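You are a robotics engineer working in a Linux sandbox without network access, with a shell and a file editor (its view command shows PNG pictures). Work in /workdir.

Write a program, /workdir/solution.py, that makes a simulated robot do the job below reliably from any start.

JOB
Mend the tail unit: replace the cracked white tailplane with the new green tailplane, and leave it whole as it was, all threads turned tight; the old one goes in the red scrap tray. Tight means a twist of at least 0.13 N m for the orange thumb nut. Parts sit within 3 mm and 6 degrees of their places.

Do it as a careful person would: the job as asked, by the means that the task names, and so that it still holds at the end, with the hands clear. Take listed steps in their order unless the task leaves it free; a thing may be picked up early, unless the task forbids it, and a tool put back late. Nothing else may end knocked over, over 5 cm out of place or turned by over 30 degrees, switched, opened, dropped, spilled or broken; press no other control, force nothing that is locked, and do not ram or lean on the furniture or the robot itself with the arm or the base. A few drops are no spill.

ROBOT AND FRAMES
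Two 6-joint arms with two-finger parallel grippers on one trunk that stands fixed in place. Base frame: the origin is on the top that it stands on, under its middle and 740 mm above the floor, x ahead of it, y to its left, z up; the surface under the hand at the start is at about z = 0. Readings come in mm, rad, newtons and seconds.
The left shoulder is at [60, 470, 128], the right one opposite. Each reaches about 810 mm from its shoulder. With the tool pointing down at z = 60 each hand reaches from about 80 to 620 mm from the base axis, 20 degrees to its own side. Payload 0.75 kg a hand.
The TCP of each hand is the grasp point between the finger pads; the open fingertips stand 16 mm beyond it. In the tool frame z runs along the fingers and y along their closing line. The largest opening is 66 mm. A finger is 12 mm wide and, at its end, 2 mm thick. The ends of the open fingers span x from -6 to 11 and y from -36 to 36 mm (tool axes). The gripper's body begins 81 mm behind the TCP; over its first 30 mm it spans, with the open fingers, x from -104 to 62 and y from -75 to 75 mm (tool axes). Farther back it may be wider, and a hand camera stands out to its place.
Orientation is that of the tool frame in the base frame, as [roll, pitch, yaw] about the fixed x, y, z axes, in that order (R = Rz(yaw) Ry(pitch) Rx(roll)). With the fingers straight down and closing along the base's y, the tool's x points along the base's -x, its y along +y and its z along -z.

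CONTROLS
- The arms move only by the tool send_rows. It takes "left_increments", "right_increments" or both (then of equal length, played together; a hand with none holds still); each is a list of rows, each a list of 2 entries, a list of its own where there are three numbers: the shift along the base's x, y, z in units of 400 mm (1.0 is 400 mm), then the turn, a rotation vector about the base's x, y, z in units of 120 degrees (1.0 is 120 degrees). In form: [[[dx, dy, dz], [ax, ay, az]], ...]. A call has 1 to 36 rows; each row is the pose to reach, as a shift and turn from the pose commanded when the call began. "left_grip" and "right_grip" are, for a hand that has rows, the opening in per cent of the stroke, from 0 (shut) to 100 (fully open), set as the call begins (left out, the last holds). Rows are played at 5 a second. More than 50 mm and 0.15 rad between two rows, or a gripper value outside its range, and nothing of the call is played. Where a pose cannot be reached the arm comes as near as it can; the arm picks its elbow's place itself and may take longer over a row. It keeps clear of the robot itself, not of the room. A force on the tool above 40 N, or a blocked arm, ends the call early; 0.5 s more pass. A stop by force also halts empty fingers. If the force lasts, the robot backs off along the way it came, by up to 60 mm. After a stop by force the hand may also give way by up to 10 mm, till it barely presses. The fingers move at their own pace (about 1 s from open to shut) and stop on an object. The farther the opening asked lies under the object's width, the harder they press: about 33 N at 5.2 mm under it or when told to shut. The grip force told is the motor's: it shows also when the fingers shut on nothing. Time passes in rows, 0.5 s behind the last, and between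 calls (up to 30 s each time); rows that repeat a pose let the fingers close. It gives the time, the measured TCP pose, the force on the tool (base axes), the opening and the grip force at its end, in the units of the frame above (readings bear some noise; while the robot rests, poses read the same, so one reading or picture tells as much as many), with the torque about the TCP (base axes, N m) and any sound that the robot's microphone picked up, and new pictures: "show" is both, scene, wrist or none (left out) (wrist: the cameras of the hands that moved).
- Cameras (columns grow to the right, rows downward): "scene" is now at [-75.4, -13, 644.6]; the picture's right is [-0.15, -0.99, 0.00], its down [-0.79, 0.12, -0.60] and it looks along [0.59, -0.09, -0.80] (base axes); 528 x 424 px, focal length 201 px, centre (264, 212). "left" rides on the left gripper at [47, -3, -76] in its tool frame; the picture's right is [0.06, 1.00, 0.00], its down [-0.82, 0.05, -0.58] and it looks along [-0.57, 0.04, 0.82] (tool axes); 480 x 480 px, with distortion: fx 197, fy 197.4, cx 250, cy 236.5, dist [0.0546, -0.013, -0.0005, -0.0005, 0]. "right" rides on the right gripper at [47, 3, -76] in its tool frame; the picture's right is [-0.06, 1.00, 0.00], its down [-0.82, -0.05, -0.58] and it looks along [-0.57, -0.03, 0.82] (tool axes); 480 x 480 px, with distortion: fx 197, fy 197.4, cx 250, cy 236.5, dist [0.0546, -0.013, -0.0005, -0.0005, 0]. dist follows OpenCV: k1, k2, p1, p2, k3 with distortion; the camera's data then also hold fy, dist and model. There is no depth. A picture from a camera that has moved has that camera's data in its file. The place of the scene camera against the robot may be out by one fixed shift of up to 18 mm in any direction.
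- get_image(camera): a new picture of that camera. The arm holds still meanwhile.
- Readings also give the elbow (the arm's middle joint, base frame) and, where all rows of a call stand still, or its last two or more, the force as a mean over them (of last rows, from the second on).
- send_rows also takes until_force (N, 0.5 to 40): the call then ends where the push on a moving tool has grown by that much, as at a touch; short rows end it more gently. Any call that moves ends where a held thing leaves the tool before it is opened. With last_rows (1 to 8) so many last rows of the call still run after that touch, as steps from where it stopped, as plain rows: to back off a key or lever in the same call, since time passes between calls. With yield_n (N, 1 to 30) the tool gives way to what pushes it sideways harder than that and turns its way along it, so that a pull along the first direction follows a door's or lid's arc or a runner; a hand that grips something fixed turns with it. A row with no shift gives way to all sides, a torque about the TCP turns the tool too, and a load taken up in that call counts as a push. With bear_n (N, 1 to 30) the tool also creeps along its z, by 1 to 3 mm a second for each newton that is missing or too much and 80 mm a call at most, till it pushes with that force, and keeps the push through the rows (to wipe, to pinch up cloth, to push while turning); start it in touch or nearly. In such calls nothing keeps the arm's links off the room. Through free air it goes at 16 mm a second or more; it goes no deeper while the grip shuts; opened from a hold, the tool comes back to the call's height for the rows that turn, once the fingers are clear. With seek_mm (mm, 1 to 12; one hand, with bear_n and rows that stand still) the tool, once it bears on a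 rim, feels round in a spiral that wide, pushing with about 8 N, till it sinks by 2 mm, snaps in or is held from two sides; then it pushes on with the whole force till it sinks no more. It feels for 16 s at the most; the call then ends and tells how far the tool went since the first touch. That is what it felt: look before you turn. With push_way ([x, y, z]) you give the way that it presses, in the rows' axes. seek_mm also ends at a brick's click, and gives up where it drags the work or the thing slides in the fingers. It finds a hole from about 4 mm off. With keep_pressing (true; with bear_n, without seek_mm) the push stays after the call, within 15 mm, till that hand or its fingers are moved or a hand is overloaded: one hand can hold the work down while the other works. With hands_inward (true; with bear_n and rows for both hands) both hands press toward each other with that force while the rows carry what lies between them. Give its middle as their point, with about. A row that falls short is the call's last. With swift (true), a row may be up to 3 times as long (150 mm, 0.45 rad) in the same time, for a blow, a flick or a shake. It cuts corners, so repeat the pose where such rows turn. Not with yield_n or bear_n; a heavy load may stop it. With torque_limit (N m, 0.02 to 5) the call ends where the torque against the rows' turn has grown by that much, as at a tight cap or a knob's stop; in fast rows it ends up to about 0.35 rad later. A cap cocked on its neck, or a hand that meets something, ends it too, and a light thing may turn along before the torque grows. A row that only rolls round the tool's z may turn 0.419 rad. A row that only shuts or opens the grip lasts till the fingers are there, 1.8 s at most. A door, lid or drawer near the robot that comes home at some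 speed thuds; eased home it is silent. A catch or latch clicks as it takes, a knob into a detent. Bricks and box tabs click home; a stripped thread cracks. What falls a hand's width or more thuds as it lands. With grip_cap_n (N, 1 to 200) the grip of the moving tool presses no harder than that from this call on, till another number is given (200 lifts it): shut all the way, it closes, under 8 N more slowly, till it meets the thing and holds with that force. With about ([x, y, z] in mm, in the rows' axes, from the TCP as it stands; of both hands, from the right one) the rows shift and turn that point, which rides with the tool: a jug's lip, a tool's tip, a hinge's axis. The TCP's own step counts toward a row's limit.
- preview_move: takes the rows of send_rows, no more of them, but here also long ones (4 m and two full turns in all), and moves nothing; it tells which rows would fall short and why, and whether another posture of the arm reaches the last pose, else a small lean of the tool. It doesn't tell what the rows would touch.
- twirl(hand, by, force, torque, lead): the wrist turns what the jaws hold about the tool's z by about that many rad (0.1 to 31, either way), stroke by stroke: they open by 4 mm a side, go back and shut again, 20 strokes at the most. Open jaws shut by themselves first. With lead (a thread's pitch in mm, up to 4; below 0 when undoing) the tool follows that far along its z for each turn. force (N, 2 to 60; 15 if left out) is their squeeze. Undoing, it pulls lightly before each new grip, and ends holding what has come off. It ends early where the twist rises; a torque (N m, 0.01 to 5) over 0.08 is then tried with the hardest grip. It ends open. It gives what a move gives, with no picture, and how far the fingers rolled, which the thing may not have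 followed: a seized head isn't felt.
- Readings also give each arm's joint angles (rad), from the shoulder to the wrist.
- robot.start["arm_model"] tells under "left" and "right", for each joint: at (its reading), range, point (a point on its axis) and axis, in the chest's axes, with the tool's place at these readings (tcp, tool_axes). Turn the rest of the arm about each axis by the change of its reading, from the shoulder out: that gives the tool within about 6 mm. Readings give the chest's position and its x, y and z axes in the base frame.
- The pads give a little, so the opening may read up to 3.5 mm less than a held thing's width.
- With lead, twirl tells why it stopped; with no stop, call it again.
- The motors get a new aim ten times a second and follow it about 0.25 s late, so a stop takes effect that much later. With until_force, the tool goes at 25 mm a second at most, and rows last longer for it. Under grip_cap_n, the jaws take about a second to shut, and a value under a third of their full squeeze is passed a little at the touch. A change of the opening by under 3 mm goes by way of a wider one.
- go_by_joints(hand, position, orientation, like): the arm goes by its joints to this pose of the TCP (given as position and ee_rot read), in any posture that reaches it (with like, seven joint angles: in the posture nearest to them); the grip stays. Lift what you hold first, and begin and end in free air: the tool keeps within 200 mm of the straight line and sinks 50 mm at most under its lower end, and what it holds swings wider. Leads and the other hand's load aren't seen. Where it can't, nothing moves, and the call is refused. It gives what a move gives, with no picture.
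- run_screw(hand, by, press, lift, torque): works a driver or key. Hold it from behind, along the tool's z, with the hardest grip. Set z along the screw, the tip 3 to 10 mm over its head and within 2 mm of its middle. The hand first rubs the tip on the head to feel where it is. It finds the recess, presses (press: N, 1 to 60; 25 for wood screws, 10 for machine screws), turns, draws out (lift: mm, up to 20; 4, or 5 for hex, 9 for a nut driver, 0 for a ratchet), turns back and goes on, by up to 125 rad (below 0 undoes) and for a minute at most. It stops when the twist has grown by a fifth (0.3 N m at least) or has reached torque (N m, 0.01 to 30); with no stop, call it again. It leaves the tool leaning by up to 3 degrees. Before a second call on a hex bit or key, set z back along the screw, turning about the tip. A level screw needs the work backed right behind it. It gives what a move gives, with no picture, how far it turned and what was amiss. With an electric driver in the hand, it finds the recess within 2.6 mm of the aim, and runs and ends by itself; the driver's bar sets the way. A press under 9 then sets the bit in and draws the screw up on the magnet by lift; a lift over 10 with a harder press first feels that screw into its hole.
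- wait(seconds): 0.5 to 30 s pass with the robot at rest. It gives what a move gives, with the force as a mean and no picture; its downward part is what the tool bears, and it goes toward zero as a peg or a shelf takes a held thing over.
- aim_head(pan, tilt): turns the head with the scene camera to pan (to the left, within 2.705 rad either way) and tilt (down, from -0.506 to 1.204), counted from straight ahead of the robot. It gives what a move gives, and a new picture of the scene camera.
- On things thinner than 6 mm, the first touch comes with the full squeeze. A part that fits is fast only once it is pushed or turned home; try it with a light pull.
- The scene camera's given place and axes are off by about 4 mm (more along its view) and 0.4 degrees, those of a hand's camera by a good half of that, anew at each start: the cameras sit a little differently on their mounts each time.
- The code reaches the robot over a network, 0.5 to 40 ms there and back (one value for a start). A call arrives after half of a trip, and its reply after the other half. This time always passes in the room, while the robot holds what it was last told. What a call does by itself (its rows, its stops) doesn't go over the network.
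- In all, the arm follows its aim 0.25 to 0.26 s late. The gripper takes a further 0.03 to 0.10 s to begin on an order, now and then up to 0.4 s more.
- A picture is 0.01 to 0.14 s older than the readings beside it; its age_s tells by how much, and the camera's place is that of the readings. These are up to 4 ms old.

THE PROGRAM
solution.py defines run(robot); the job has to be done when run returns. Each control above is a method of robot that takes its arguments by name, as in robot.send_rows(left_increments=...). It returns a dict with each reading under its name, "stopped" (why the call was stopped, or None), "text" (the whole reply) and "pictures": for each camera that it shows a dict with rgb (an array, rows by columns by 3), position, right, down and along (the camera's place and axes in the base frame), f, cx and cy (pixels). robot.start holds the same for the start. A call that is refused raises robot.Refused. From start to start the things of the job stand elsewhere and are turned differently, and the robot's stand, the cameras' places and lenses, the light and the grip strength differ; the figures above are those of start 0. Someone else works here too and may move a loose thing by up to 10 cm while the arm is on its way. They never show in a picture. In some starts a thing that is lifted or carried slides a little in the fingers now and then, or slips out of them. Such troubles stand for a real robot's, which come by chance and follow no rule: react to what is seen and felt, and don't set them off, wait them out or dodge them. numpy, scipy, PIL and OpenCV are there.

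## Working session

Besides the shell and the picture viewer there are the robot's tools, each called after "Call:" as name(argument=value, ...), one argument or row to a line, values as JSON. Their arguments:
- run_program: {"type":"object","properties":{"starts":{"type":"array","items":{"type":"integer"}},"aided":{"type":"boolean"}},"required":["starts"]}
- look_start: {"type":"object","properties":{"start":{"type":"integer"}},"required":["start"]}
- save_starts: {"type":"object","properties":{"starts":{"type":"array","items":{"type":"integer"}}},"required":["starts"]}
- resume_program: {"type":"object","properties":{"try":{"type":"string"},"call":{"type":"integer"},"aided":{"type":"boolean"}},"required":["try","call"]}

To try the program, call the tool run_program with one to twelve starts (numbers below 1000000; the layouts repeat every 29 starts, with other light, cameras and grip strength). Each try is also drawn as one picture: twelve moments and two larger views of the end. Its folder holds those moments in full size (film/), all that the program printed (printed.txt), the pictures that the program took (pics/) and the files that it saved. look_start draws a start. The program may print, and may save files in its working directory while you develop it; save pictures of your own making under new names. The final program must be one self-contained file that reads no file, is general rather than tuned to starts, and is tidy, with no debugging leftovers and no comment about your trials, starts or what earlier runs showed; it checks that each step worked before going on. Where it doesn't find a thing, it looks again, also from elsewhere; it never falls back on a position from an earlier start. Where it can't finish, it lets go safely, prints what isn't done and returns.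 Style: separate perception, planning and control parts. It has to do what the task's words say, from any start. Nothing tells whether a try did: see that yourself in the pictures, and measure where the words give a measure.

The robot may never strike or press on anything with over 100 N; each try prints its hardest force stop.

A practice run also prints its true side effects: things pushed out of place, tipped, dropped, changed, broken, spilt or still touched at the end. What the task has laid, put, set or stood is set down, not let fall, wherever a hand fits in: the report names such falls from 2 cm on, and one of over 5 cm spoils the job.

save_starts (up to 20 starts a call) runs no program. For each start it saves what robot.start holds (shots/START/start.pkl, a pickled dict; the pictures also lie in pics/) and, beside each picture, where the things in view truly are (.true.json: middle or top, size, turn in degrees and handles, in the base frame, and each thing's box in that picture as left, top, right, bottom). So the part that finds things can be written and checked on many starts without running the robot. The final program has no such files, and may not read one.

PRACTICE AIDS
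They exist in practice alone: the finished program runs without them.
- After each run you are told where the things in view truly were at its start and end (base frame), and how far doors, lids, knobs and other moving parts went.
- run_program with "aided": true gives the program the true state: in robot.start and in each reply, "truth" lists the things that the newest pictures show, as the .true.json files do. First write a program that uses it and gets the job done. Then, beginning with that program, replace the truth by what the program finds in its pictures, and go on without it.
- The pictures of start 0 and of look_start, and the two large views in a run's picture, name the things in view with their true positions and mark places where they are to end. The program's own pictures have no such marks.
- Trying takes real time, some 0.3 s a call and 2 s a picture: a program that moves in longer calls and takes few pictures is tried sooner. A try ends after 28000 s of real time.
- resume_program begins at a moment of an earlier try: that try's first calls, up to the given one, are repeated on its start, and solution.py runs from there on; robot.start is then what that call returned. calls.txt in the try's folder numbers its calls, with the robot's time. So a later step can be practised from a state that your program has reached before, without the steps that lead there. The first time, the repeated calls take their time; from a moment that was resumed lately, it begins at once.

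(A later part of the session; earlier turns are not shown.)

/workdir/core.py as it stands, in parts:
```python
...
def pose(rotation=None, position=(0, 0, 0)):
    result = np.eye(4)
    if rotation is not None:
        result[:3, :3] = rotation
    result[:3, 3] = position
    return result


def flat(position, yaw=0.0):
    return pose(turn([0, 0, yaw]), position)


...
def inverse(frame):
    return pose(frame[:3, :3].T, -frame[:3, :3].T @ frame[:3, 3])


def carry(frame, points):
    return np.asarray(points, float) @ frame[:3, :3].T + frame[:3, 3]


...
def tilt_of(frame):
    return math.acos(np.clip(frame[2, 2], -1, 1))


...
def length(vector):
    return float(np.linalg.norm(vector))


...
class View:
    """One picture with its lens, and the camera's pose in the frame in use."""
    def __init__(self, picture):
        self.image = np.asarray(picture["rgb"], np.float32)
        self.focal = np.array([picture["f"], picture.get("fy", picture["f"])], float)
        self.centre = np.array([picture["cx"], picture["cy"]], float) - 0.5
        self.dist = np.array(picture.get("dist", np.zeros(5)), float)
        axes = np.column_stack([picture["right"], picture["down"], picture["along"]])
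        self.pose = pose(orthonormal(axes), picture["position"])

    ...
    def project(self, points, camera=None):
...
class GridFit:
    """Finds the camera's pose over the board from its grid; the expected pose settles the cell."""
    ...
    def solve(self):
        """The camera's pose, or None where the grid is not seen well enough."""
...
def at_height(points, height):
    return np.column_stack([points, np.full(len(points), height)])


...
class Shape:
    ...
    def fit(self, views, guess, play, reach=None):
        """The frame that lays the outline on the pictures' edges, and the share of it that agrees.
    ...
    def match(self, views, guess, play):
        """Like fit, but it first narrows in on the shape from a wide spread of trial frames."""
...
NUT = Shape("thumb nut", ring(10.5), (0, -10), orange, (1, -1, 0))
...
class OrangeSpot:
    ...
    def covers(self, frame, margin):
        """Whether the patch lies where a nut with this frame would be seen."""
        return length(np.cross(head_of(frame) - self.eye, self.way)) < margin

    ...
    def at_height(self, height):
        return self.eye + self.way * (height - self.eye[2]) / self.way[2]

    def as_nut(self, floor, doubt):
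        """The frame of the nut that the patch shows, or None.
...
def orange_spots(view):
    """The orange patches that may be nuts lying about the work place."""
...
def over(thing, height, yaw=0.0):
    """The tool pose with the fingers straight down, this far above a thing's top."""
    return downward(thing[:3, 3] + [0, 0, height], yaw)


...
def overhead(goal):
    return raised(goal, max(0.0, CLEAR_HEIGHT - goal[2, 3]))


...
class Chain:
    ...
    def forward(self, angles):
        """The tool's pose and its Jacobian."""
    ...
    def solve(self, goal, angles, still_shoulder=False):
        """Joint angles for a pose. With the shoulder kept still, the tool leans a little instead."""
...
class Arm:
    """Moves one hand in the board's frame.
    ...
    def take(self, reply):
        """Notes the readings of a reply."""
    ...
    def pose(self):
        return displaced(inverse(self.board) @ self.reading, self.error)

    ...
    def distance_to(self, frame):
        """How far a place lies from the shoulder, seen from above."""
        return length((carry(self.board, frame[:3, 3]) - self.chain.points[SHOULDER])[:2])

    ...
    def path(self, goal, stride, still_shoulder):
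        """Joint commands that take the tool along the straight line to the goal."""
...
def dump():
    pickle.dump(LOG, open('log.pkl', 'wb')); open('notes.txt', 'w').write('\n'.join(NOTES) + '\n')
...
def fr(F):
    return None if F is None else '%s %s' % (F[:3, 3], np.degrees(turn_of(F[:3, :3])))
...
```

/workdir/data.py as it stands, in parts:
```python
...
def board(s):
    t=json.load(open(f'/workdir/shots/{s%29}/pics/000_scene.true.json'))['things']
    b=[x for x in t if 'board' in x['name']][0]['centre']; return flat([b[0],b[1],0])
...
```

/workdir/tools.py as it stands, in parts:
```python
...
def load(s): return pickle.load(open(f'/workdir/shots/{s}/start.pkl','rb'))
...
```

Call:
run_program(
  starts=[56,57,58,60,61,62,64,65,67,68],
  aided=true,
)

```text
start 56: the program ran to its end; ended at 754 s after 369 calls; force stops 0; side effects: none; picture: runs/035_start56/film.png
truly, at the start (base frame, mm): new green tailplane middle [345.0, 250.0, 33.0], turned -90.0 degrees; orange thumb nut middle [270.0, 26.0, 93.0], turned -90.0 degrees; orange thumb nut middle [270.0, -26.0, 93.0], turned -90.0 degrees; cracked white tailplane middle [270.0, 0.0, 82.0], turned -90.0 degrees; tail scrap top [365.0, -235.0, 13.0], turned -90.0 degrees; tail boom middle [276.0, 0.0, 78.0], turned -90.0 degrees; red scrap tray middle [365.0, -235.0, 24.0], turned -90.0 degrees; tail repair board middle [290.0, 0.0, 15.0], turned -90.0 degrees; tail leaflet middle [555.0, 33.0, 133.0], turned -93.0 degrees
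truly, at the end (base frame, mm): new green tailplane middle [272.0, -2.0, 82.0], turned -85.0 degrees; orange thumb nut middle [271.0, 23.0, 93.0], turned -23.0 degrees; orange thumb nut middle [275.0, -29.0, 93.0], turned 75.0 degrees; cracked white tailplane middle [366.0, -235.0, 17.0], turned -91.0 degrees; tail scrap top [365.0, -235.0, 13.0], turned -90.0 degrees; red scrap tray middle [365.0, -235.0, 24.0], turned -90.0 degrees; tail boom middle [279.0, -2.0, 78.0], turned -85.0 degrees; tail repair board middle [290.0, 0.0, 15.0], turned -90.0 degrees; tail leaflet middle [555.0, 33.0, 133.0], turned -93.0 degrees
Trouble: injected slip
Trouble: injected slip
The tail unit is mended.

start 57: the program ran to its end; ended at 977 s after 469 calls; force stops 0; side effects: none; picture: runs/035_start57/film.png
truly, at the start (base frame, mm): new green tailplane middle [395.0, 250.0, 33.0], turned -90.0 degrees; orange thumb nut middle [320.0, 26.0, 93.0], turned -90.0 degrees; orange thumb nut middle [320.0, -26.0, 93.0], turned -90.0 degrees; cracked white tailplane middle [320.0, 0.0, 82.0], turned -90.0 degrees; tail scrap top [415.0, -235.0, 13.0], turned -90.0 degrees; tail boom middle [326.0, 0.0, 78.0], turned -90.0 degrees; red scrap tray middle [415.0, -235.0, 24.0], turned -90.0 degrees; tail repair board middle [340.0, 0.0, 15.0], turned -90.0 degrees; tail leaflet middle [601.0, -90.0, 133.0], turned -89.0 degrees
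truly, at the end (base frame, mm): new green tailplane middle [322.0, 0.0, 82.0], turned -91.0 degrees; orange thumb nut middle [323.0, 26.0, 93.0], turned -78.0 degrees; orange thumb nut middle [322.0, -26.0, 93.0], turned 125.0 degrees; cracked white tailplane middle [406.0, -230.0, 17.0], turned -94.0 degrees; tail scrap top [408.0, -229.0, 13.0], turned -95.0 degrees; red scrap tray middle [408.0, -229.0, 24.0], turned -95.0 degrees; tail boom middle [329.0, 0.0, 78.0], turned -91.0 degrees; tail leaflet middle [601.0, -90.0, 133.0], turned -89.0 degrees; tail repair board middle [340.0, 0.0, 15.0], turned -90.0 degrees
Trouble: injected slip
Trouble: the thumb nut is not between the fingers
Trouble: injected slip
Trouble: injected slip
Trouble: injected slip
The tail unit is mended.

start 58: the program ran to its end; ended at 1008 s after 492 calls; force stops 0; side effects: tail old was dropped, not set down; picture: runs/035_start58/film.png
truly, at the start (base frame, mm): new green tailplane middle [345.0, 250.0, 33.0], turned -90.0 degrees; orange thumb nut middle [270.0, 26.0, 93.0], turned -90.0 degrees; orange thumb nut middle [270.0, -26.0, 93.0], turned -90.0 degrees; cracked white tailplane middle [270.0, 0.0, 82.0], turned -90.0 degrees; tail scrap top [365.0, -235.0, 13.0], turned -90.0 degrees; red scrap tray middle [365.0, -235.0, 24.0], turned -90.0 degrees; tail boom middle [276.0, 0.0, 78.0], turned -90.0 degrees; tail repair board middle [290.0, 0.0, 15.0], turned -90.0 degrees; tail leaflet middle [551.0, -12.0, 133.0], turned -88.0 degrees
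truly, at the end (base frame, mm): new green tailplane middle [270.0, 1.0, 82.0], turned -90.0 degrees; orange thumb nut middle [271.0, 26.0, 93.0], turned -10.0 degrees; orange thumb nut middle [271.0, -26.0, 93.0], turned -153.0 degrees; cracked white tailplane middle [365.0, -240.0, 17.0], turned -89.0 degrees; tail scrap top [365.0, -235.0, 13.0], turned -90.0 degrees; red scrap tray middle [365.0, -235.0, 24.0], turned -90.0 degrees; tail boom middle [277.0, 0.0, 78.0], turned -90.0 degrees; tail repair board middle [290.0, 0.0, 15.0], turned -90.0 degrees; tail leaflet middle [551.0, -12.0, 133.0], turned -88.0 degrees
Trouble: injected slip
Trouble: injected slip
Trouble: injected slip
Trouble: injected slip
Trouble: injected slip
The tail unit is mended.

start 60: the program ran to its end; ended at 1369 s after 741 calls; force stops 0; side effects: none; picture: runs/035_start60/film.png
truly, at the start (base frame, mm): new green tailplane middle [295.0, 250.0, 33.0], turned -90.0 degrees; orange thumb nut middle [220.0, 26.0, 93.0], turned -90.0 degrees; orange thumb nut middle [220.0, -26.0, 93.0], turned -90.0 degrees; cracked white tailplane middle [220.0, 0.0, 82.0], turned -90.0 degrees; tail scrap top [315.0, -235.0, 13.0], turned -90.0 degrees; tail boom middle [226.0, 0.0, 78.0], turned -90.0 degrees; tail repair board middle [240.0, 0.0, 15.0], turned -90.0 degrees; tail leaflet middle [508.0, -22.0, 133.0], turned -90.0 degrees; red scrap tray middle [315.0, -235.0, 24.0], turned -90.0 degrees
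truly, at the end (base frame, mm): new green tailplane middle [234.0, -11.0, 82.0], turned -109.0 degrees; orange thumb nut middle [244.0, 13.0, 93.0], turned -113.0 degrees; orange thumb nut middle [226.0, -36.0, 93.0], turned -68.0 degrees; cracked white tailplane middle [313.0, -236.0, 17.0], turned -90.0 degrees; tail scrap top [315.0, -235.0, 13.0], turned -90.0 degrees; red scrap tray middle [315.0, -235.0, 24.0], turned -90.0 degrees; tail boom middle [241.0, -14.0, 78.0], turned -109.0 degrees; tail repair board middle [240.0, 0.0, 15.0], turned -90.0 degrees; tail leaflet middle [508.0, -22.0, 133.0], turned -90.0 degrees
Trouble: injected slip
Trouble: stopped in row 10 (left hand): the held thing left the tool; the commanded pose is now the measured one
Trouble: stopped in row 10 (left hand): the held thing left the tool; the commanded pose is now the measured one
Trouble: injected slip
Trouble: the thumb nut does not stand up
Trouble: the thumb nut does not stand up
Trouble: the thumb nut does not stand up
Trouble: the thumb nut does not stand up
Trouble: injected slip
The tail unit is mended.

start 61: the program ran to its end; ended at 790 s after 382 calls; force stops 0; side effects: none; picture: runs/035_start61/film.png
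truly, at the start (base frame, mm): new green tailplane middle [395.0, 200.0, 33.0], turned -90.0 degrees; orange thumb nut middle [320.0, -24.0, 93.0], turned -90.0 degrees; orange thumb nut middle [320.0, -76.0, 93.0], turned -90.0 degrees; cracked white tailplane middle [320.0, -50.0, 82.0], turned -90.0 degrees; tail scrap top [415.0, -285.0, 13.0], turned -90.0 degrees; tail boom middle [326.0, -50.0, 78.0], turned -90.0 degrees; red scrap tray middle [415.0, -285.0, 24.0], turned -90.0 degrees; tail repair board middle [340.0, -50.0, 15.0], turned -90.0 degrees; tail leaflet middle [598.0, -34.0, 133.0], turned -92.0 degrees
truly, at the end (base frame, mm): new green tailplane middle [326.0, -52.0, 82.0], turned -88.0 degrees; orange thumb nut middle [325.0, -26.0, 93.0], turned 129.0 degrees; orange thumb nut middle [327.0, -78.0, 93.0], turned 146.0 degrees; cracked white tailplane middle [417.0, -283.0, 17.0], turned -89.0 degrees; tail scrap top [415.0, -284.0, 13.0], turned -90.0 degrees; red scrap tray middle [415.0, -284.0, 24.0], turned -90.0 degrees; tail boom middle [332.0, -52.0, 78.0], turned -88.0 degrees; tail repair board middle [340.0, -49.0, 15.0], turned -90.0 degrees; tail leaflet middle [598.0, -34.0, 133.0], turned -92.0 degrees
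Trouble: injected slip
Trouble: injected slip
Trouble: stopped in row 9 (right hand): the held thing left the tool; the commanded pose is now the measured one
Trouble: injected slip
The tail unit is mended.

start 62: the program ran to its end; ended at 530 s after 280 calls; force stops 0; side effects: none; picture: runs/035_start62/film.png
truly, at the start (base frame, mm): new green tailplane middle [395.0, 300.0, 33.0], turned -90.0 degrees; orange thumb nut middle [320.0, 76.0, 93.0], turned -90.0 degrees; orange thumb nut middle [320.0, 24.0, 93.0], turned -90.0 degrees; cracked white tailplane middle [320.0, 50.0, 82.0], turned -90.0 degrees; tail scrap top [415.0, -185.0, 13.0], turned -90.0 degrees; tail boom middle [326.0, 50.0, 78.0], turned -90.0 degrees; red scrap tray middle [415.0, -185.0, 24.0], turned -90.0 degrees; tail repair board middle [340.0, 50.0, 15.0], turned -90.0 degrees; tail leaflet middle [599.0, 86.0, 133.0], turned -90.0 degrees
truly, at the end (base frame, mm): new green tailplane middle [329.0, 52.0, 82.0], turned -94.0 degrees; orange thumb nut middle [491.0, 2.0, 7.0], turned -67.0 degrees; orange thumb nut middle [326.0, 26.0, 93.0], turned -85.0 degrees; cracked white tailplane middle [415.0, -184.0, 17.0], turned -90.0 degrees; tail scrap top [415.0, -185.0, 13.0], turned -90.0 degrees; red scrap tray middle [415.0, -185.0, 24.0], turned -90.0 degrees; tail boom middle [335.0, 51.0, 78.0], turned -96.0 degrees; tail repair board middle [340.0, 50.0, 15.0], turned -90.0 degrees; tail leaflet middle [599.0, 86.0, 133.0], turned -90.0 degrees
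Trouble: injected slip
Trouble: row 6 steps farther than a row can; nothing moved
Trouble: row 10 steps farther than a row can; nothing moved
Trouble: row 10 steps farther than a row can; nothing moved
Trouble: row 10 steps farther than a row can; nothing moved
Trouble: row 10 steps farther than a row can; nothing moved
Trouble: row 10 steps farther than a row can; nothing moved
Not done: tightening the left nut; taking the hands away.

start 64: the program ran to its end; ended at 843 s after 409 calls; force stops 0; side effects: none; picture: runs/035_start64/film.png
truly, at the start (base frame, mm): new green tailplane middle [395.0, 300.0, 33.0], turned -90.0 degrees; orange thumb nut middle [320.0, 76.0, 93.0], turned -90.0 degrees; orange thumb nut middle [320.0, 24.0, 93.0], turned -90.0 degrees; cracked white tailplane middle [320.0, 50.0, 82.0], turned -90.0 degrees; tail scrap top [415.0, -185.0, 13.0], turned -90.0 degrees; tail boom middle [326.0, 50.0, 78.0], turned -90.0 degrees; tail repair board middle [340.0, 50.0, 15.0], turned -90.0 degrees; red scrap tray middle [415.0, -185.0, 24.0], turned -90.0 degrees; tail leaflet middle [598.0, 16.0, 133.0], turned -91.0 degrees
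truly, at the end (base frame, mm): new green tailplane middle [325.0, 56.0, 82.0], turned -88.0 degrees; orange thumb nut middle [325.0, 81.0, 93.0], turned -119.0 degrees; orange thumb nut middle [325.0, 29.0, 93.0], turned 86.0 degrees; cracked white tailplane middle [415.0, -186.0, 17.0], turned -89.0 degrees; tail scrap top [415.0, -185.0, 13.0], turned -90.0 degrees; red scrap tray middle [415.0, -185.0, 24.0], turned -90.0 degrees; tail boom middle [332.0, 55.0, 78.0], turned -89.0 degrees; tail repair board middle [340.0, 50.0, 15.0], turned -90.0 degrees; tail leaflet middle [598.0, 16.0, 133.0], turned -91.0 degrees
Trouble: injected slip
Trouble: stopped in row 10 (left hand): the held thing left the tool; the commanded pose is now the measured one
Trouble: injected slip
The tail unit is mended.

start 65: the program ran to its end; ended at 1027 s after 518 calls; force stops 0; side effects: none; picture: runs/035_start65/film.png
truly, at the start (base frame, mm): new green tailplane middle [395.0, 200.0, 33.0], turned -90.0 degrees; orange thumb nut middle [320.0, -24.0, 93.0], turned -90.0 degrees; orange thumb nut middle [320.0, -76.0, 93.0], turned -90.0 degrees; cracked white tailplane middle [320.0, -50.0, 82.0], turned -90.0 degrees; tail scrap top [415.0, -285.0, 13.0], turned -90.0 degrees; tail boom middle [326.0, -50.0, 78.0], turned -90.0 degrees; tail repair board middle [340.0, -50.0, 15.0], turned -90.0 degrees; red scrap tray middle [415.0, -285.0, 24.0], turned -90.0 degrees; tail leaflet middle [615.0, -3.0, 133.0], turned -89.0 degrees
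truly, at the end (base frame, mm): new green tailplane middle [321.0, -50.0, 82.0], turned -91.0 degrees; orange thumb nut middle [322.0, -24.0, 93.0], turned -5.0 degrees; orange thumb nut middle [321.0, -76.0, 93.0], turned -160.0 degrees; cracked white tailplane middle [419.0, -282.0, 17.0], turned -90.0 degrees; tail scrap top [418.0, -283.0, 13.0], turned -90.0 degrees; red scrap tray middle [418.0, -283.0, 24.0], turned -90.0 degrees; tail boom middle [328.0, -50.0, 78.0], turned -91.0 degrees; tail repair board middle [340.0, -49.0, 15.0], turned -90.0 degrees; tail leaflet middle [615.0, -3.0, 133.0], turned -89.0 degrees
Trouble: stopped in row 9 (right hand): the held thing left the tool; the commanded pose is now the measured one
Trouble: the thumb nut is not where it was expected
Trouble: injected slip
Trouble: injected slip
The tail unit is mended.

start 67: the program ran to its end; ended at 404 s after 204 calls; force stops 0; side effects: none; picture: runs/035_start67/film.png
truly, at the start (base frame, mm): new green tailplane middle [295.0, 250.0, 33.0], turned -90.0 degrees; orange thumb nut middle [220.0, 26.0, 93.0], turned -90.0 degrees; orange thumb nut middle [220.0, -26.0, 93.0], turned -90.0 degrees; cracked white tailplane middle [220.0, 0.0, 82.0], turned -90.0 degrees; tail scrap top [315.0, -235.0, 13.0], turned -90.0 degrees; tail leaflet middle [510.0, 32.0, 133.0], turned -91.0 degrees; red scrap tray middle [315.0, -235.0, 24.0], turned -90.0 degrees; tail boom middle [226.0, 0.0, 78.0], turned -90.0 degrees; tail repair board middle [240.0, 0.0, 15.0], turned -90.0 degrees
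truly, at the end (base frame, mm): new green tailplane middle [221.0, 2.0, 83.0], turned -90.0 degrees; orange thumb nut middle [205.0, 221.0, 16.0], turned -31.0 degrees; cracked white tailplane middle [316.0, -234.0, 17.0], turned -90.0 degrees; tail scrap top [315.0, -235.0, 13.0], turned -90.0 degrees; red scrap tray middle [315.0, -235.0, 24.0], turned -90.0 degrees; tail boom middle [227.0, 2.0, 78.0], turned -90.0 degrees; tail repair board middle [240.0, 0.0, 15.0], turned -90.0 degrees; tail leaflet middle [510.0, 32.0, 133.0], turned -91.0 degrees
Trouble: injected slip
Trouble: row 13 steps farther than a row can; nothing moved
Trouble: row 14 steps farther than a row can; nothing moved
Trouble: row 14 steps farther than a row can; nothing moved
Trouble: row 14 steps farther than a row can; nothing moved
Trouble: row 14 steps farther than a row can; nothing moved
Trouble: row 14 steps farther than a row can; nothing moved
Not done: tightening the right nut; tightening the left nut; taking the hands away.

start 68: the program ran to its end; ended at 709 s after 343 calls; force stops 0; side effects: none; picture: runs/035_start68/film.png
truly, at the start (base frame, mm): new green tailplane middle [395.0, 200.0, 33.0], turned -90.0 degrees; orange thumb nut middle [320.0, -24.0, 93.0], turned -90.0 degrees; orange thumb nut middle [320.0, -76.0, 93.0], turned -90.0 degrees; cracked white tailplane middle [320.0, -50.0, 82.0], turned -90.0 degrees; tail scrap top [415.0, -285.0, 13.0], turned -90.0 degrees; tail boom middle [326.0, -50.0, 78.0], turned -90.0 degrees; tail repair board middle [340.0, -50.0, 15.0], turned -90.0 degrees; red scrap tray middle [415.0, -285.0, 24.0], turned -90.0 degrees; tail leaflet middle [612.0, -63.0, 133.0], turned -90.0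 degrees
truly, at the end (base frame, mm): new green tailplane middle [321.0, -49.0, 82.0], turned -91.0 degrees; orange thumb nut middle [322.0, -24.0, 93.0], turned 167.0 degrees; orange thumb nut middle [321.0, -76.0, 93.0], turned 156.0 degrees; cracked white tailplane middle [417.0, -286.0, 17.0], turned -90.0 degrees; tail scrap top [415.0, -284.0, 13.0], turned -90.0 degrees; red scrap tray middle [415.0, -284.0, 24.0], turned -90.0 degrees; tail boom middle [328.0, -50.0, 78.0], turned -91.0 degrees; tail repair board middle [340.0, -49.0, 15.0], turned -90.0 degrees; tail leaflet middle [612.0, -63.0, 133.0], turned -90.0 degrees
Trouble: injected slip
Trouble: injected slip
The tail unit is mended.
```

```bash
cd /workdir; cat > t49.py <<'EOF'
import pickle,glob,numpy as np,sys
np.set_printoptions(precision=1,suppress=True,linewidth=200)
for d in sorted(glob.glob('runs/0[23]*')):
    try: L=pickle.load(open(d+'/log.pkl','rb')) if 'left the tool' in open(d+'/calls.txt').read()+open(d+'/notes.txt').read()+open(d+'/printed.txt').read() or 'measured one' in open(d+'/notes.txt').read() else []
    except Exception: continue
    for i,(n,kw,r) in enumerate(L):
        if r.get('stopped') and 'left the tool' in r['stopped']:
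            s='left' if 'left_increments' in kw else 'right'; p=L[i-1][2]
            caps=[k.get('grip_cap_n') for _,k,_ in L[:i] if 'grip_cap_n' in k and s+'_increments' in k]
            print(d[5:],i+1,s,r['stopped'][11:17],'of',len(kw[s+'_increments']),np.array(p[s+'_position']),'->',np.array(r[s+'_position']),'w',p[s+'_grip_width'],r[s+'_grip_width'],'cap',caps[-1],'F',p[s+'_grasp_force'],'t',r['clock'])
EOF
python3 t49.py
```

```text
029_start44 298 left row 7  of 7 [290.1  73.3  68.4] -> [290.2  73.4 175.9] w 50.9 0.8 cap 200 F 32.7 t 723.3
029_start44 450 left row 7  of 7 [347.9 264.9 176.2] -> [345.1 265.4  81.2] w 50.2 0.0 cap 200 F 32.9 t 1065.7
030_start53 45 right row 9  of 9 [ 252.  -222.5  176.7] -> [ 250.9 -221.    44.4] w 19.0 0.0 cap 25 F 23.6 t 106.4
032_start33 158 right row 13 of 13 [ 415.2 -205.8   30.8] -> [ 415.6 -205.8   63.2] w 51.1 0.0 cap 200 F 33.1 t 384.6
032_start33 172 right row 8  of 8 [ 413.3 -208.9   60.4] -> [ 413.8 -209.   175.6] w 51.1 0.0 cap 200 F 32.5 t 410.0
032_start38 55 right row 2  of 2 [ 206.2 -228.1   44.6] -> [ 207.1 -228.1   44.7] w 15.1 0.0 cap 25 F 0.1 t 118.0
032_start38 83 right row 9  of 9 [ 206.8 -227.8  175.5] -> [ 205.1 -227.7   43.4] w 19.7 0.0 cap 200 F 33.4 t 163.6
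035_start60 103 left row 10 of 17 [220.8  26.9 106.2] -> [226.1  31.4 112. ] w 19.9 0.0 cap 25 F 22.6 t 234.2
035_start60 118 left row 10 of 17 [231.5  25.  106.4] -> [233.9  28.1 111.5] w 19.2 0.0 cap 25 F 22.7 t 260.8
035_start61 148 right row 9  of 17 [322.4 -21.4 108.8] -> [315.6 -18.4 109.1] w 19.8 0.0 cap 25 F 25.4 t 287.5
035_start64 136 left row 10 of 10 [394.5 313.8  91.4] -> [398.2 312.8  57.1] w 51.2 0.0 cap 200 F 33.3 t 303.2
035_start65 53 right row 9  of 9 [ 303.4 -268.4  175.3] -> [ 302.9 -267.2   42.4] w 18.6 0.2 cap 25 F 20.3 t 113.5
```

```bash
cd /workdir && f(){ awk -v a=$2 -v b=$3 '{n=substr($1,2)+0} n>=a&&n<=b' runs/$1/notes.txt | sed 's/  */ /g;s/np.float32//g;s/\.0,/,/g;s/ tilt.*yaw/ yaw/;s/ miss.* F / F /' | cut -c1-150; }; f 035_start60 88 124; echo; f 035_start61 134 149
```

```text
[89] INJECT lnutA at [-19.96 23.55 128.19]
[89] TROUBLE injected slip 
[99] see nut l [-20.31 25.19 104.8 ] [ 0. 0. -0.1] d [ 0.1 0.2 -0. ] share 1.00 ([-20, 25, 98.0], 75, 0)
[100] see nut l [-20.32 25.04 104.8 ] [ 0. 0. -0.1] d [-0. -0.2 -0. ] share 1.00 ([-20, 25, 98.0], 75, 0)
[102] clasp l at [-20.35 25.59 107.95] yaw 123.9 F [0, -1, 6.7] Mz 0.03 w 19.9 None t 231.8
[103] TROUBLE stopped in row 10 (left hand): the held thing left the tool; the commanded pose is now the measured one 
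[111] see nut l [-10.21 24.37 104.8 ] [ 0. 0. -0.1] d [10.1 -0.7 -0. ] share 0.96 alt 0.00 0.96 ([-10, 25, 98.0], 66, 0)
[112] see nut l [-10.23 24.12 104.8 ] [ 0. 0. -0.1] d [-0. -0.3 -0. ] share 1.00 ([-10, 25, 98.0], 66, 0)
[117] clasp l at [ -9.77 23.68 107.94] yaw 124.1 F [2.1, -4.7, 4.9] Mz 0.01 w 19.2 None t 258.4
[118] TROUBLE stopped in row 10 (left hand): the held thing left the tool; the commanded pose is now the measured one 

[139] see nut r [-16.18 21.25 104.8 ] [-0. 0. 1.5] d [ 0.3 0.1 -0. ] share 1.00 ([-16, 22, 98.0], 62, 0)
[140] see nut r [-16.26 21.37 104.8 ] [-0. 0. 1.5] d [-0.1 0.1 -0. ] share 1.00 ([-16, 22, 98.0], 62, 0)
[147] clasp r at [-15.9 21.56 109.3 ] yaw -108.7 F [1.4, 2.4, 2.9] Mz 0.01 w 19.8 None t 285.2
[148] TROUBLE stopped in row 9 (right hand): the held thing left the tool; the commanded pose is now the measured one 
```

```bash
cd /workdir && f(){ awk -v a=$2 -v b=$3 '{n=substr($1,2)+0} n>=a&&n<=b' runs/$1/notes.txt | sed 's/  */ /g;s/np.float32//g;s/\.0,/,/g;s/ tilt.*yaw/ yaw/;s/ miss.* F / F /' | cut -c1-150; }; grep -n "INJECT\|TROUBLE" runs/035_start60/notes.txt | cut -c1-60 | tr '\n' ' '; echo; f 035_start60 255 300 | grep -v bare | head -32; for s in 62 67; do echo == $s; grep -A14 INJECT runs/035_start$s/notes.txt | sed 's/  */ /g;s/np.float32//g;s/\.0,/,/g' | cut -c1-150; done
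```

```text
47:[89] INJECT lnutA at [-19.96  23.55 128.19] 48:[89] TROUBLE injected slip  52:[103] TROUBLE stopped in row 10 (left hand): the held thi 56:[118] TROUBLE stopped in row 10 (left hand): the held thi 114:[205] INJECT rnutB at [ -35.39 -222.57  175.8 ] 115:[205] TROUBLE injected slip  158:[284] TROUBLE the thumb nut does not stand up  200:[366] TROUBLE the thumb nut does not stand up  242:[448] TROUBLE the thumb nut does not stand up  286:[531] TROUBLE the thumb nut does not stand up  351:[639] INJECT lnutB at [-37.06 219.43  91.51] 352:[639] TROUBLE injected slip  
[257] spot [ -35.83 -219.54 23. ] [0. 0. 0.] [(0.005)] ([-35, -219, 16.0], -152, 180)
[257] nut grasp right [ -35.74 -219.55 26.5 ] yaw -0 lean [ 0. 0. -1.]
[259] spot [ -36.61 -219.69 23. ] [0. 0. 0.] [(0.009)] ([-35, -219, 16.0], -152, 180)
[261] picked r at [ -36.29 -219.25 26.56] yaw 0.1 F [1.1, -0.3, 2.5] Mz -0.01 w 18.5 None t 543.5
[261] load nut r [ -34.97 -219.09 17.78] [0.1 0.1 0.2] d [ 2. 0.1 -4.9] share 0.96 ([-35, -219, 16.0], -154, 179)
[266] load nut r [ -35.83 -220.41 39.55] [0.2 0.1 0.8] d [-0.1 -0. 0.1] share 0.98 ([-36, -220, 38.0], -153, 179)
[267] parked r at [ -36.17 -218.91 30.9 ] yaw 0.4 F [0.3, 0.3, 2.0] Mz 0.0 w 18.5 None t 553.4
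[271] spot [ -35.73 -218.02 23. ] [0. 0. 0.] [(0.006)] ([-35, -218, 16.0], -156, 180)
[271] nut grasp right [ -35.88 -217.91 26.5 ] yaw -0 lean [ 0. 0. -1.]
[273] spot [ -36.64 -217.95 23. ] [0. 0. 0.] [(0.009)] ([-35, -218, 16.0], -156, 180)
[276] picked r at [ -36.84 -218.32 26.42] yaw -0.2 F [0.3, 2.2, 0.3] Mz -0.01 w 18.5 None t 567.1
[276] load nut r [ -34.74 -217.84 17.72] [0. 0.1 0.1] d [ 2.1 0.1 -5.4] share 0.98 ([-35, -218, 16.0], -156, 179)
[281] load nut r [ -35.1 -220.15 39.88] [-0.2 0.4 1.5] d [-0.2 -0. 0.5] share 0.92 ([-35, -220, 38.0], -155, 179)
[282] parked r at [ -36.39 -220.41 30.86] yaw 0.2 F [1.2, 0.5, 2.2] Mz 0.03 w 18.5 None t 577.0
[284] TROUBLE the thumb nut does not stand up 
[291] search green tailplane True [ -5. -10. 86.] [ 0. 0. -20.] 1.08 [ -5.7 -11.03 86. ] [ 0. -0. -18.55] 0.94
[292] spot [ -35.67 -219.37 23. ] [0. 0. 0.] [(0.005)] ([-35, -219, 16.0], -156, 180)
[292] nut grasp right [ -35.73 -219.23 26.5 ] yaw -0 lean [ 0. 0. -1.]
[294] spot [ -36.46 -219.34 23. ] [0. 0. 0.] [(0.012)] ([-35, -219, 16.0], -156, 180)
[298] picked r at [ -36.39 -218.82 27.31] yaw 0.0 F [0.6, 0.9, 1.0] Mz 0.03 w 18.5 None t 601.3
[298] load nut r [ -34.76 -218.7 17.64] [0.1 0. 0.1] d [ 2. -0.1 -5.1] share 0.94 ([-35, -218, 16.0], -156, 179)
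== 62
[237] INJECT lnutB at [ 3.98 26.6 174.1 ]
[237] TROUBLE injected slip 
[243] search green tailplane True [-10. 2.5 86. ] [ 0. 0. -5.] 1.18 [-10.88 1.77 86. ] [-0. 0. -4.47] 0.82
[244] hunt [-11.22 -26.59 94.55] None None
[245] hunt [142.07 -31.72 38.74] [153.93 -46.39 14.5 ] [-11.78 43.95 28.43] 0.018235551
[245] TROUBLE row 6 steps farther than a row can; nothing moved Traceback (most recent call last):
 File "solution.py", line 1756, in attempt
 step()
 ~~~~^^
 File "solution.py", line 1704, in put_on_nut
 arm = self.fetch_nut(nut)
 File "solution.py", line 1598, in fetch_nut
 arm = self.pick_nut(nut)
 File "solution.py", line 1551, in pick_nut
 arm.travel(overhead(over(nut.frame, 0)), opening=NUT_OPENING, look=True)
== 67
[155] INJECT rnutB at [ -5.71 -23.26 175.13]
[155] TROUBLE injected slip 
[162] search green tailplane True [-20. 2.5 86. ] [0. 0. 0.] 1.32 [-19.09 1.47 86. ] [0. 0. 0.33] 0.94
[164] hunt [ 61.98 -193.74 -9.07] None 0.7415807
[164] hunt [143.38 -46.79 28.01] [161.41 -39.92 10.5 ] [-23.51 87.75 23.51] 0.022244003
[164] TROUBLE row 13 steps farther than a row can; nothing moved Traceback (most recent call last):
 File "solution.py", line 1756, in attempt
 step()
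 ~~~~^^
 File "solution.py", line 1704, in put_on_nut
 arm = self.fetch_nut(nut)
 File "solution.py", line 1598, in fetch_nut
 arm = self.pick_nut(nut)
 File "solution.py", line 1551, in pick_nut
 arm.travel(overhead(over(nut.frame, 0)), opening=NUT_OPENING, look=True)
```

```bash
cd /workdir && python3 - <<'EOF'
import json,pickle,numpy as np
t=json.load(open('shots/0/pics/000_scene.true.json'))['things']
print([x for x in t if 'leaflet' in x['name']])
from data import *
L=pickle.load(open('runs/035_start67/log.pkl','rb'))
S=pickle.load(open('runs/035_start67/snaps.pkl','rb')); print([(s[0]) for s in S][-9:])
st=[s for s in S if s[0]==163][0][1]
class R: start=L[0][2]
for k,side in enumerate(('left','right')):
    a=Arm(R,side); a.take(L[163][2]); a.__dict__.update(st['arms'][k]); print(side,fr(a.pose),a.angles,a.distance_to(flat([161,-40,0])))
goal=overhead(over(flat([161,-40,10]),0)); C=a.path(goal,22,False)
for c in C: print(c,a.chain.forward(c)[0][:3,3])
EOF
```

```text
[{'name': 'tail leaflet', 'centre': [551.0, -12.0, 133.0], 'size': [420.0, 193.0, 265.0], 'yaw': -88.0, 'tilt': 0, 'foot_top_z': [0.0, 265.0], 'box': [173, 119, 295, 209]}]
[113, 141, 154, 163, 170, 176, 182, 188, 194]
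left [ -1.32 250.26 259.8 ] [  -0.19 -179.9     0.01] [ 0.94 -0.26  1.74 -0.03  1.61 -0.93] 619.7069189473675
right [ -51.84 -128.9   258.65] [  2.6  179.4    0.46] [1.17 0.02 1.43 0.03 1.72 1.25] 544.4517445200768
[1.17 0.02 1.42 0.03 1.72 1.24] [ 194.42 -135.99  267.17]
[1.13 0.06 1.38 0.03 1.71 1.2 ] [ 212.27 -128.63  260.35]
[1.1  0.11 1.34 0.03 1.7  1.17] [ 230.12 -121.27  253.54]
[1.07 0.16 1.3  0.03 1.7  1.13] [ 247.96 -113.93  246.74]
[1.04 0.22 1.25 0.03 1.7  1.1 ] [ 265.78 -106.6   239.94]
[1.01 0.27 1.19 0.03 1.71 1.07] [ 282.85 -100.47  233.19]
[0.99 0.33 1.12 0.03 1.71 1.05] [300.62 -93.14 226.42]
[0.97 0.4  1.05 0.03 1.73 1.02] [318.36 -85.83 219.65]
[0.94 0.47 0.96 0.03 1.75 1.  ] [336.09 -78.55 212.89]
[0.92 0.54 0.85 0.03 1.78 0.98] [353.79 -71.29 206.12]
[0.91 0.63 0.72 0.03 1.82 0.96] [371.44 -64.08 199.36]
[0.89 0.74 0.55 0.03 1.89 0.94] [388.71 -56.72 192.57]
[0.87 0.98 0.28 0.03 2.09 0.93] [394.29 -63.87 143.12]
```

```bash
cd /workdir && cat > t50.py <<'EOF'
from data import *
import re
rows=[]
for d in sorted(glob.glob('runs/02[89]*')+glob.glob('runs/03[025]*')):
    s=int(d.split('start')[1]); B=board(s); L=None
    for l in open(d+'/notes.txt'):
        m=re.match(r'\[(\d+)\] +spot \[(.*?)\].*\(\[(.*?)\], (\S+), (\d+)\)',l)
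        if not m: continue
        i=int(m.group(1)); t=np.array(eval(m.group(3))); tilt=int(m.group(5))
        if 3<tilt<177 or abs(t[2]-16)>1: continue
        if tilt<4 and i%4: continue
        if L is None: L=pickle.load(open(d+'/log.pkl','rb'))
        for c,p in (L[i-1][2].get('pictures') or {}).items():
            v=View(p); v.pose=inverse(B)@v.pose; f=GridFit(v).solve()
            if f is None: continue
            v.pose=f; v.hidden=np.zeros((480,480),bool)
            sp=[x for x in orange_spots(v) if x.covers(flat(t+[0,0,7]),10)]
            if not sp: continue
            g=sp[0].as_nut(9,0.055)
            if g is None: continue
            F,sh=NUT.fit([v],flat(sp[0].at_height(16)+[0,0,5]),[5,5,5,0,0,0])
            rows.append((tilt>90,length(v.pose[:3,3]-t),F[2,3],sh,math.degrees(tilt_of(g))))
pickle.dump(rows,open('tmp/inv.pkl','wb'))
R=np.array(rows,float)
for inv in (0,1):
    for lo,hi in ((0,160),(160,400)):
        r=R[(R[:,0]==inv)&(R[:,1]>lo)&(R[:,1]<hi)]
        print('inverted' if inv else 'upright',lo,hi,len(r),'top',np.percentile(r[:,2],[0,5,50,95,100]),'share',np.percentile(r[:,3],[0,50]),'judged',dict(zip(*np.unique(r[:,4].round().astype(int).tolist(),return_counts=True))))
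EOF
timeout 570 python3 t50.py | sed 's/np.int64//g'
```

```text
upright 0 160 23 top [22.92 22.94 23.61 23.98 23.99] share [0.96 1.  ] judged {(0): (23)}
upright 160 400 34 top [20.48 21.12 23.29 30.17 34.77] share [1. 1.] judged {(0): (33), (45): (1)}
inverted 0 160 26 top [16.43 18.97 19.18 22.28 22.7 ] share [0.92 1.  ] judged {(0): (20), (180): (6)}
inverted 160 400 28 top [15.1  17.76 20.47 21.5  21.55] share [0.83 1.  ] judged {(0): (28)}
```

```bash
cd /workdir && python3 - <<'EOF'
from data import *
L=pickle.load(open('runs/030_start48/log.pkl','rb')); B=board(48); ims=[]
for i in (114,117):
    v=View(L[i-1][2]['pictures']['right']); v.pose=inverse(B)@v.pose; v.pose=GridFit(v).solve(); im=np.uint8(v.image).copy()
    F=flat([257,-28,0],math.radians(-1))
    P=np.array([[-96,-210,0],[-96,210,0],[96,210,265],[96,-210,265],[-96,-210,0]],float)
    for a,b in zip(P,P[1:]):
        for q in v.project(carry(F,np.linspace(a,b,40))): cv2.circle(im,tuple(np.clip(q,-999,999).astype(int).tolist()),2,(255,0,255),-1)
    ims.append(im[::-1,::-1])
cv2.imwrite('tmp/s.png',np.hstack(ims)[...,::-1])
EOF
```

```text
(no output)
```

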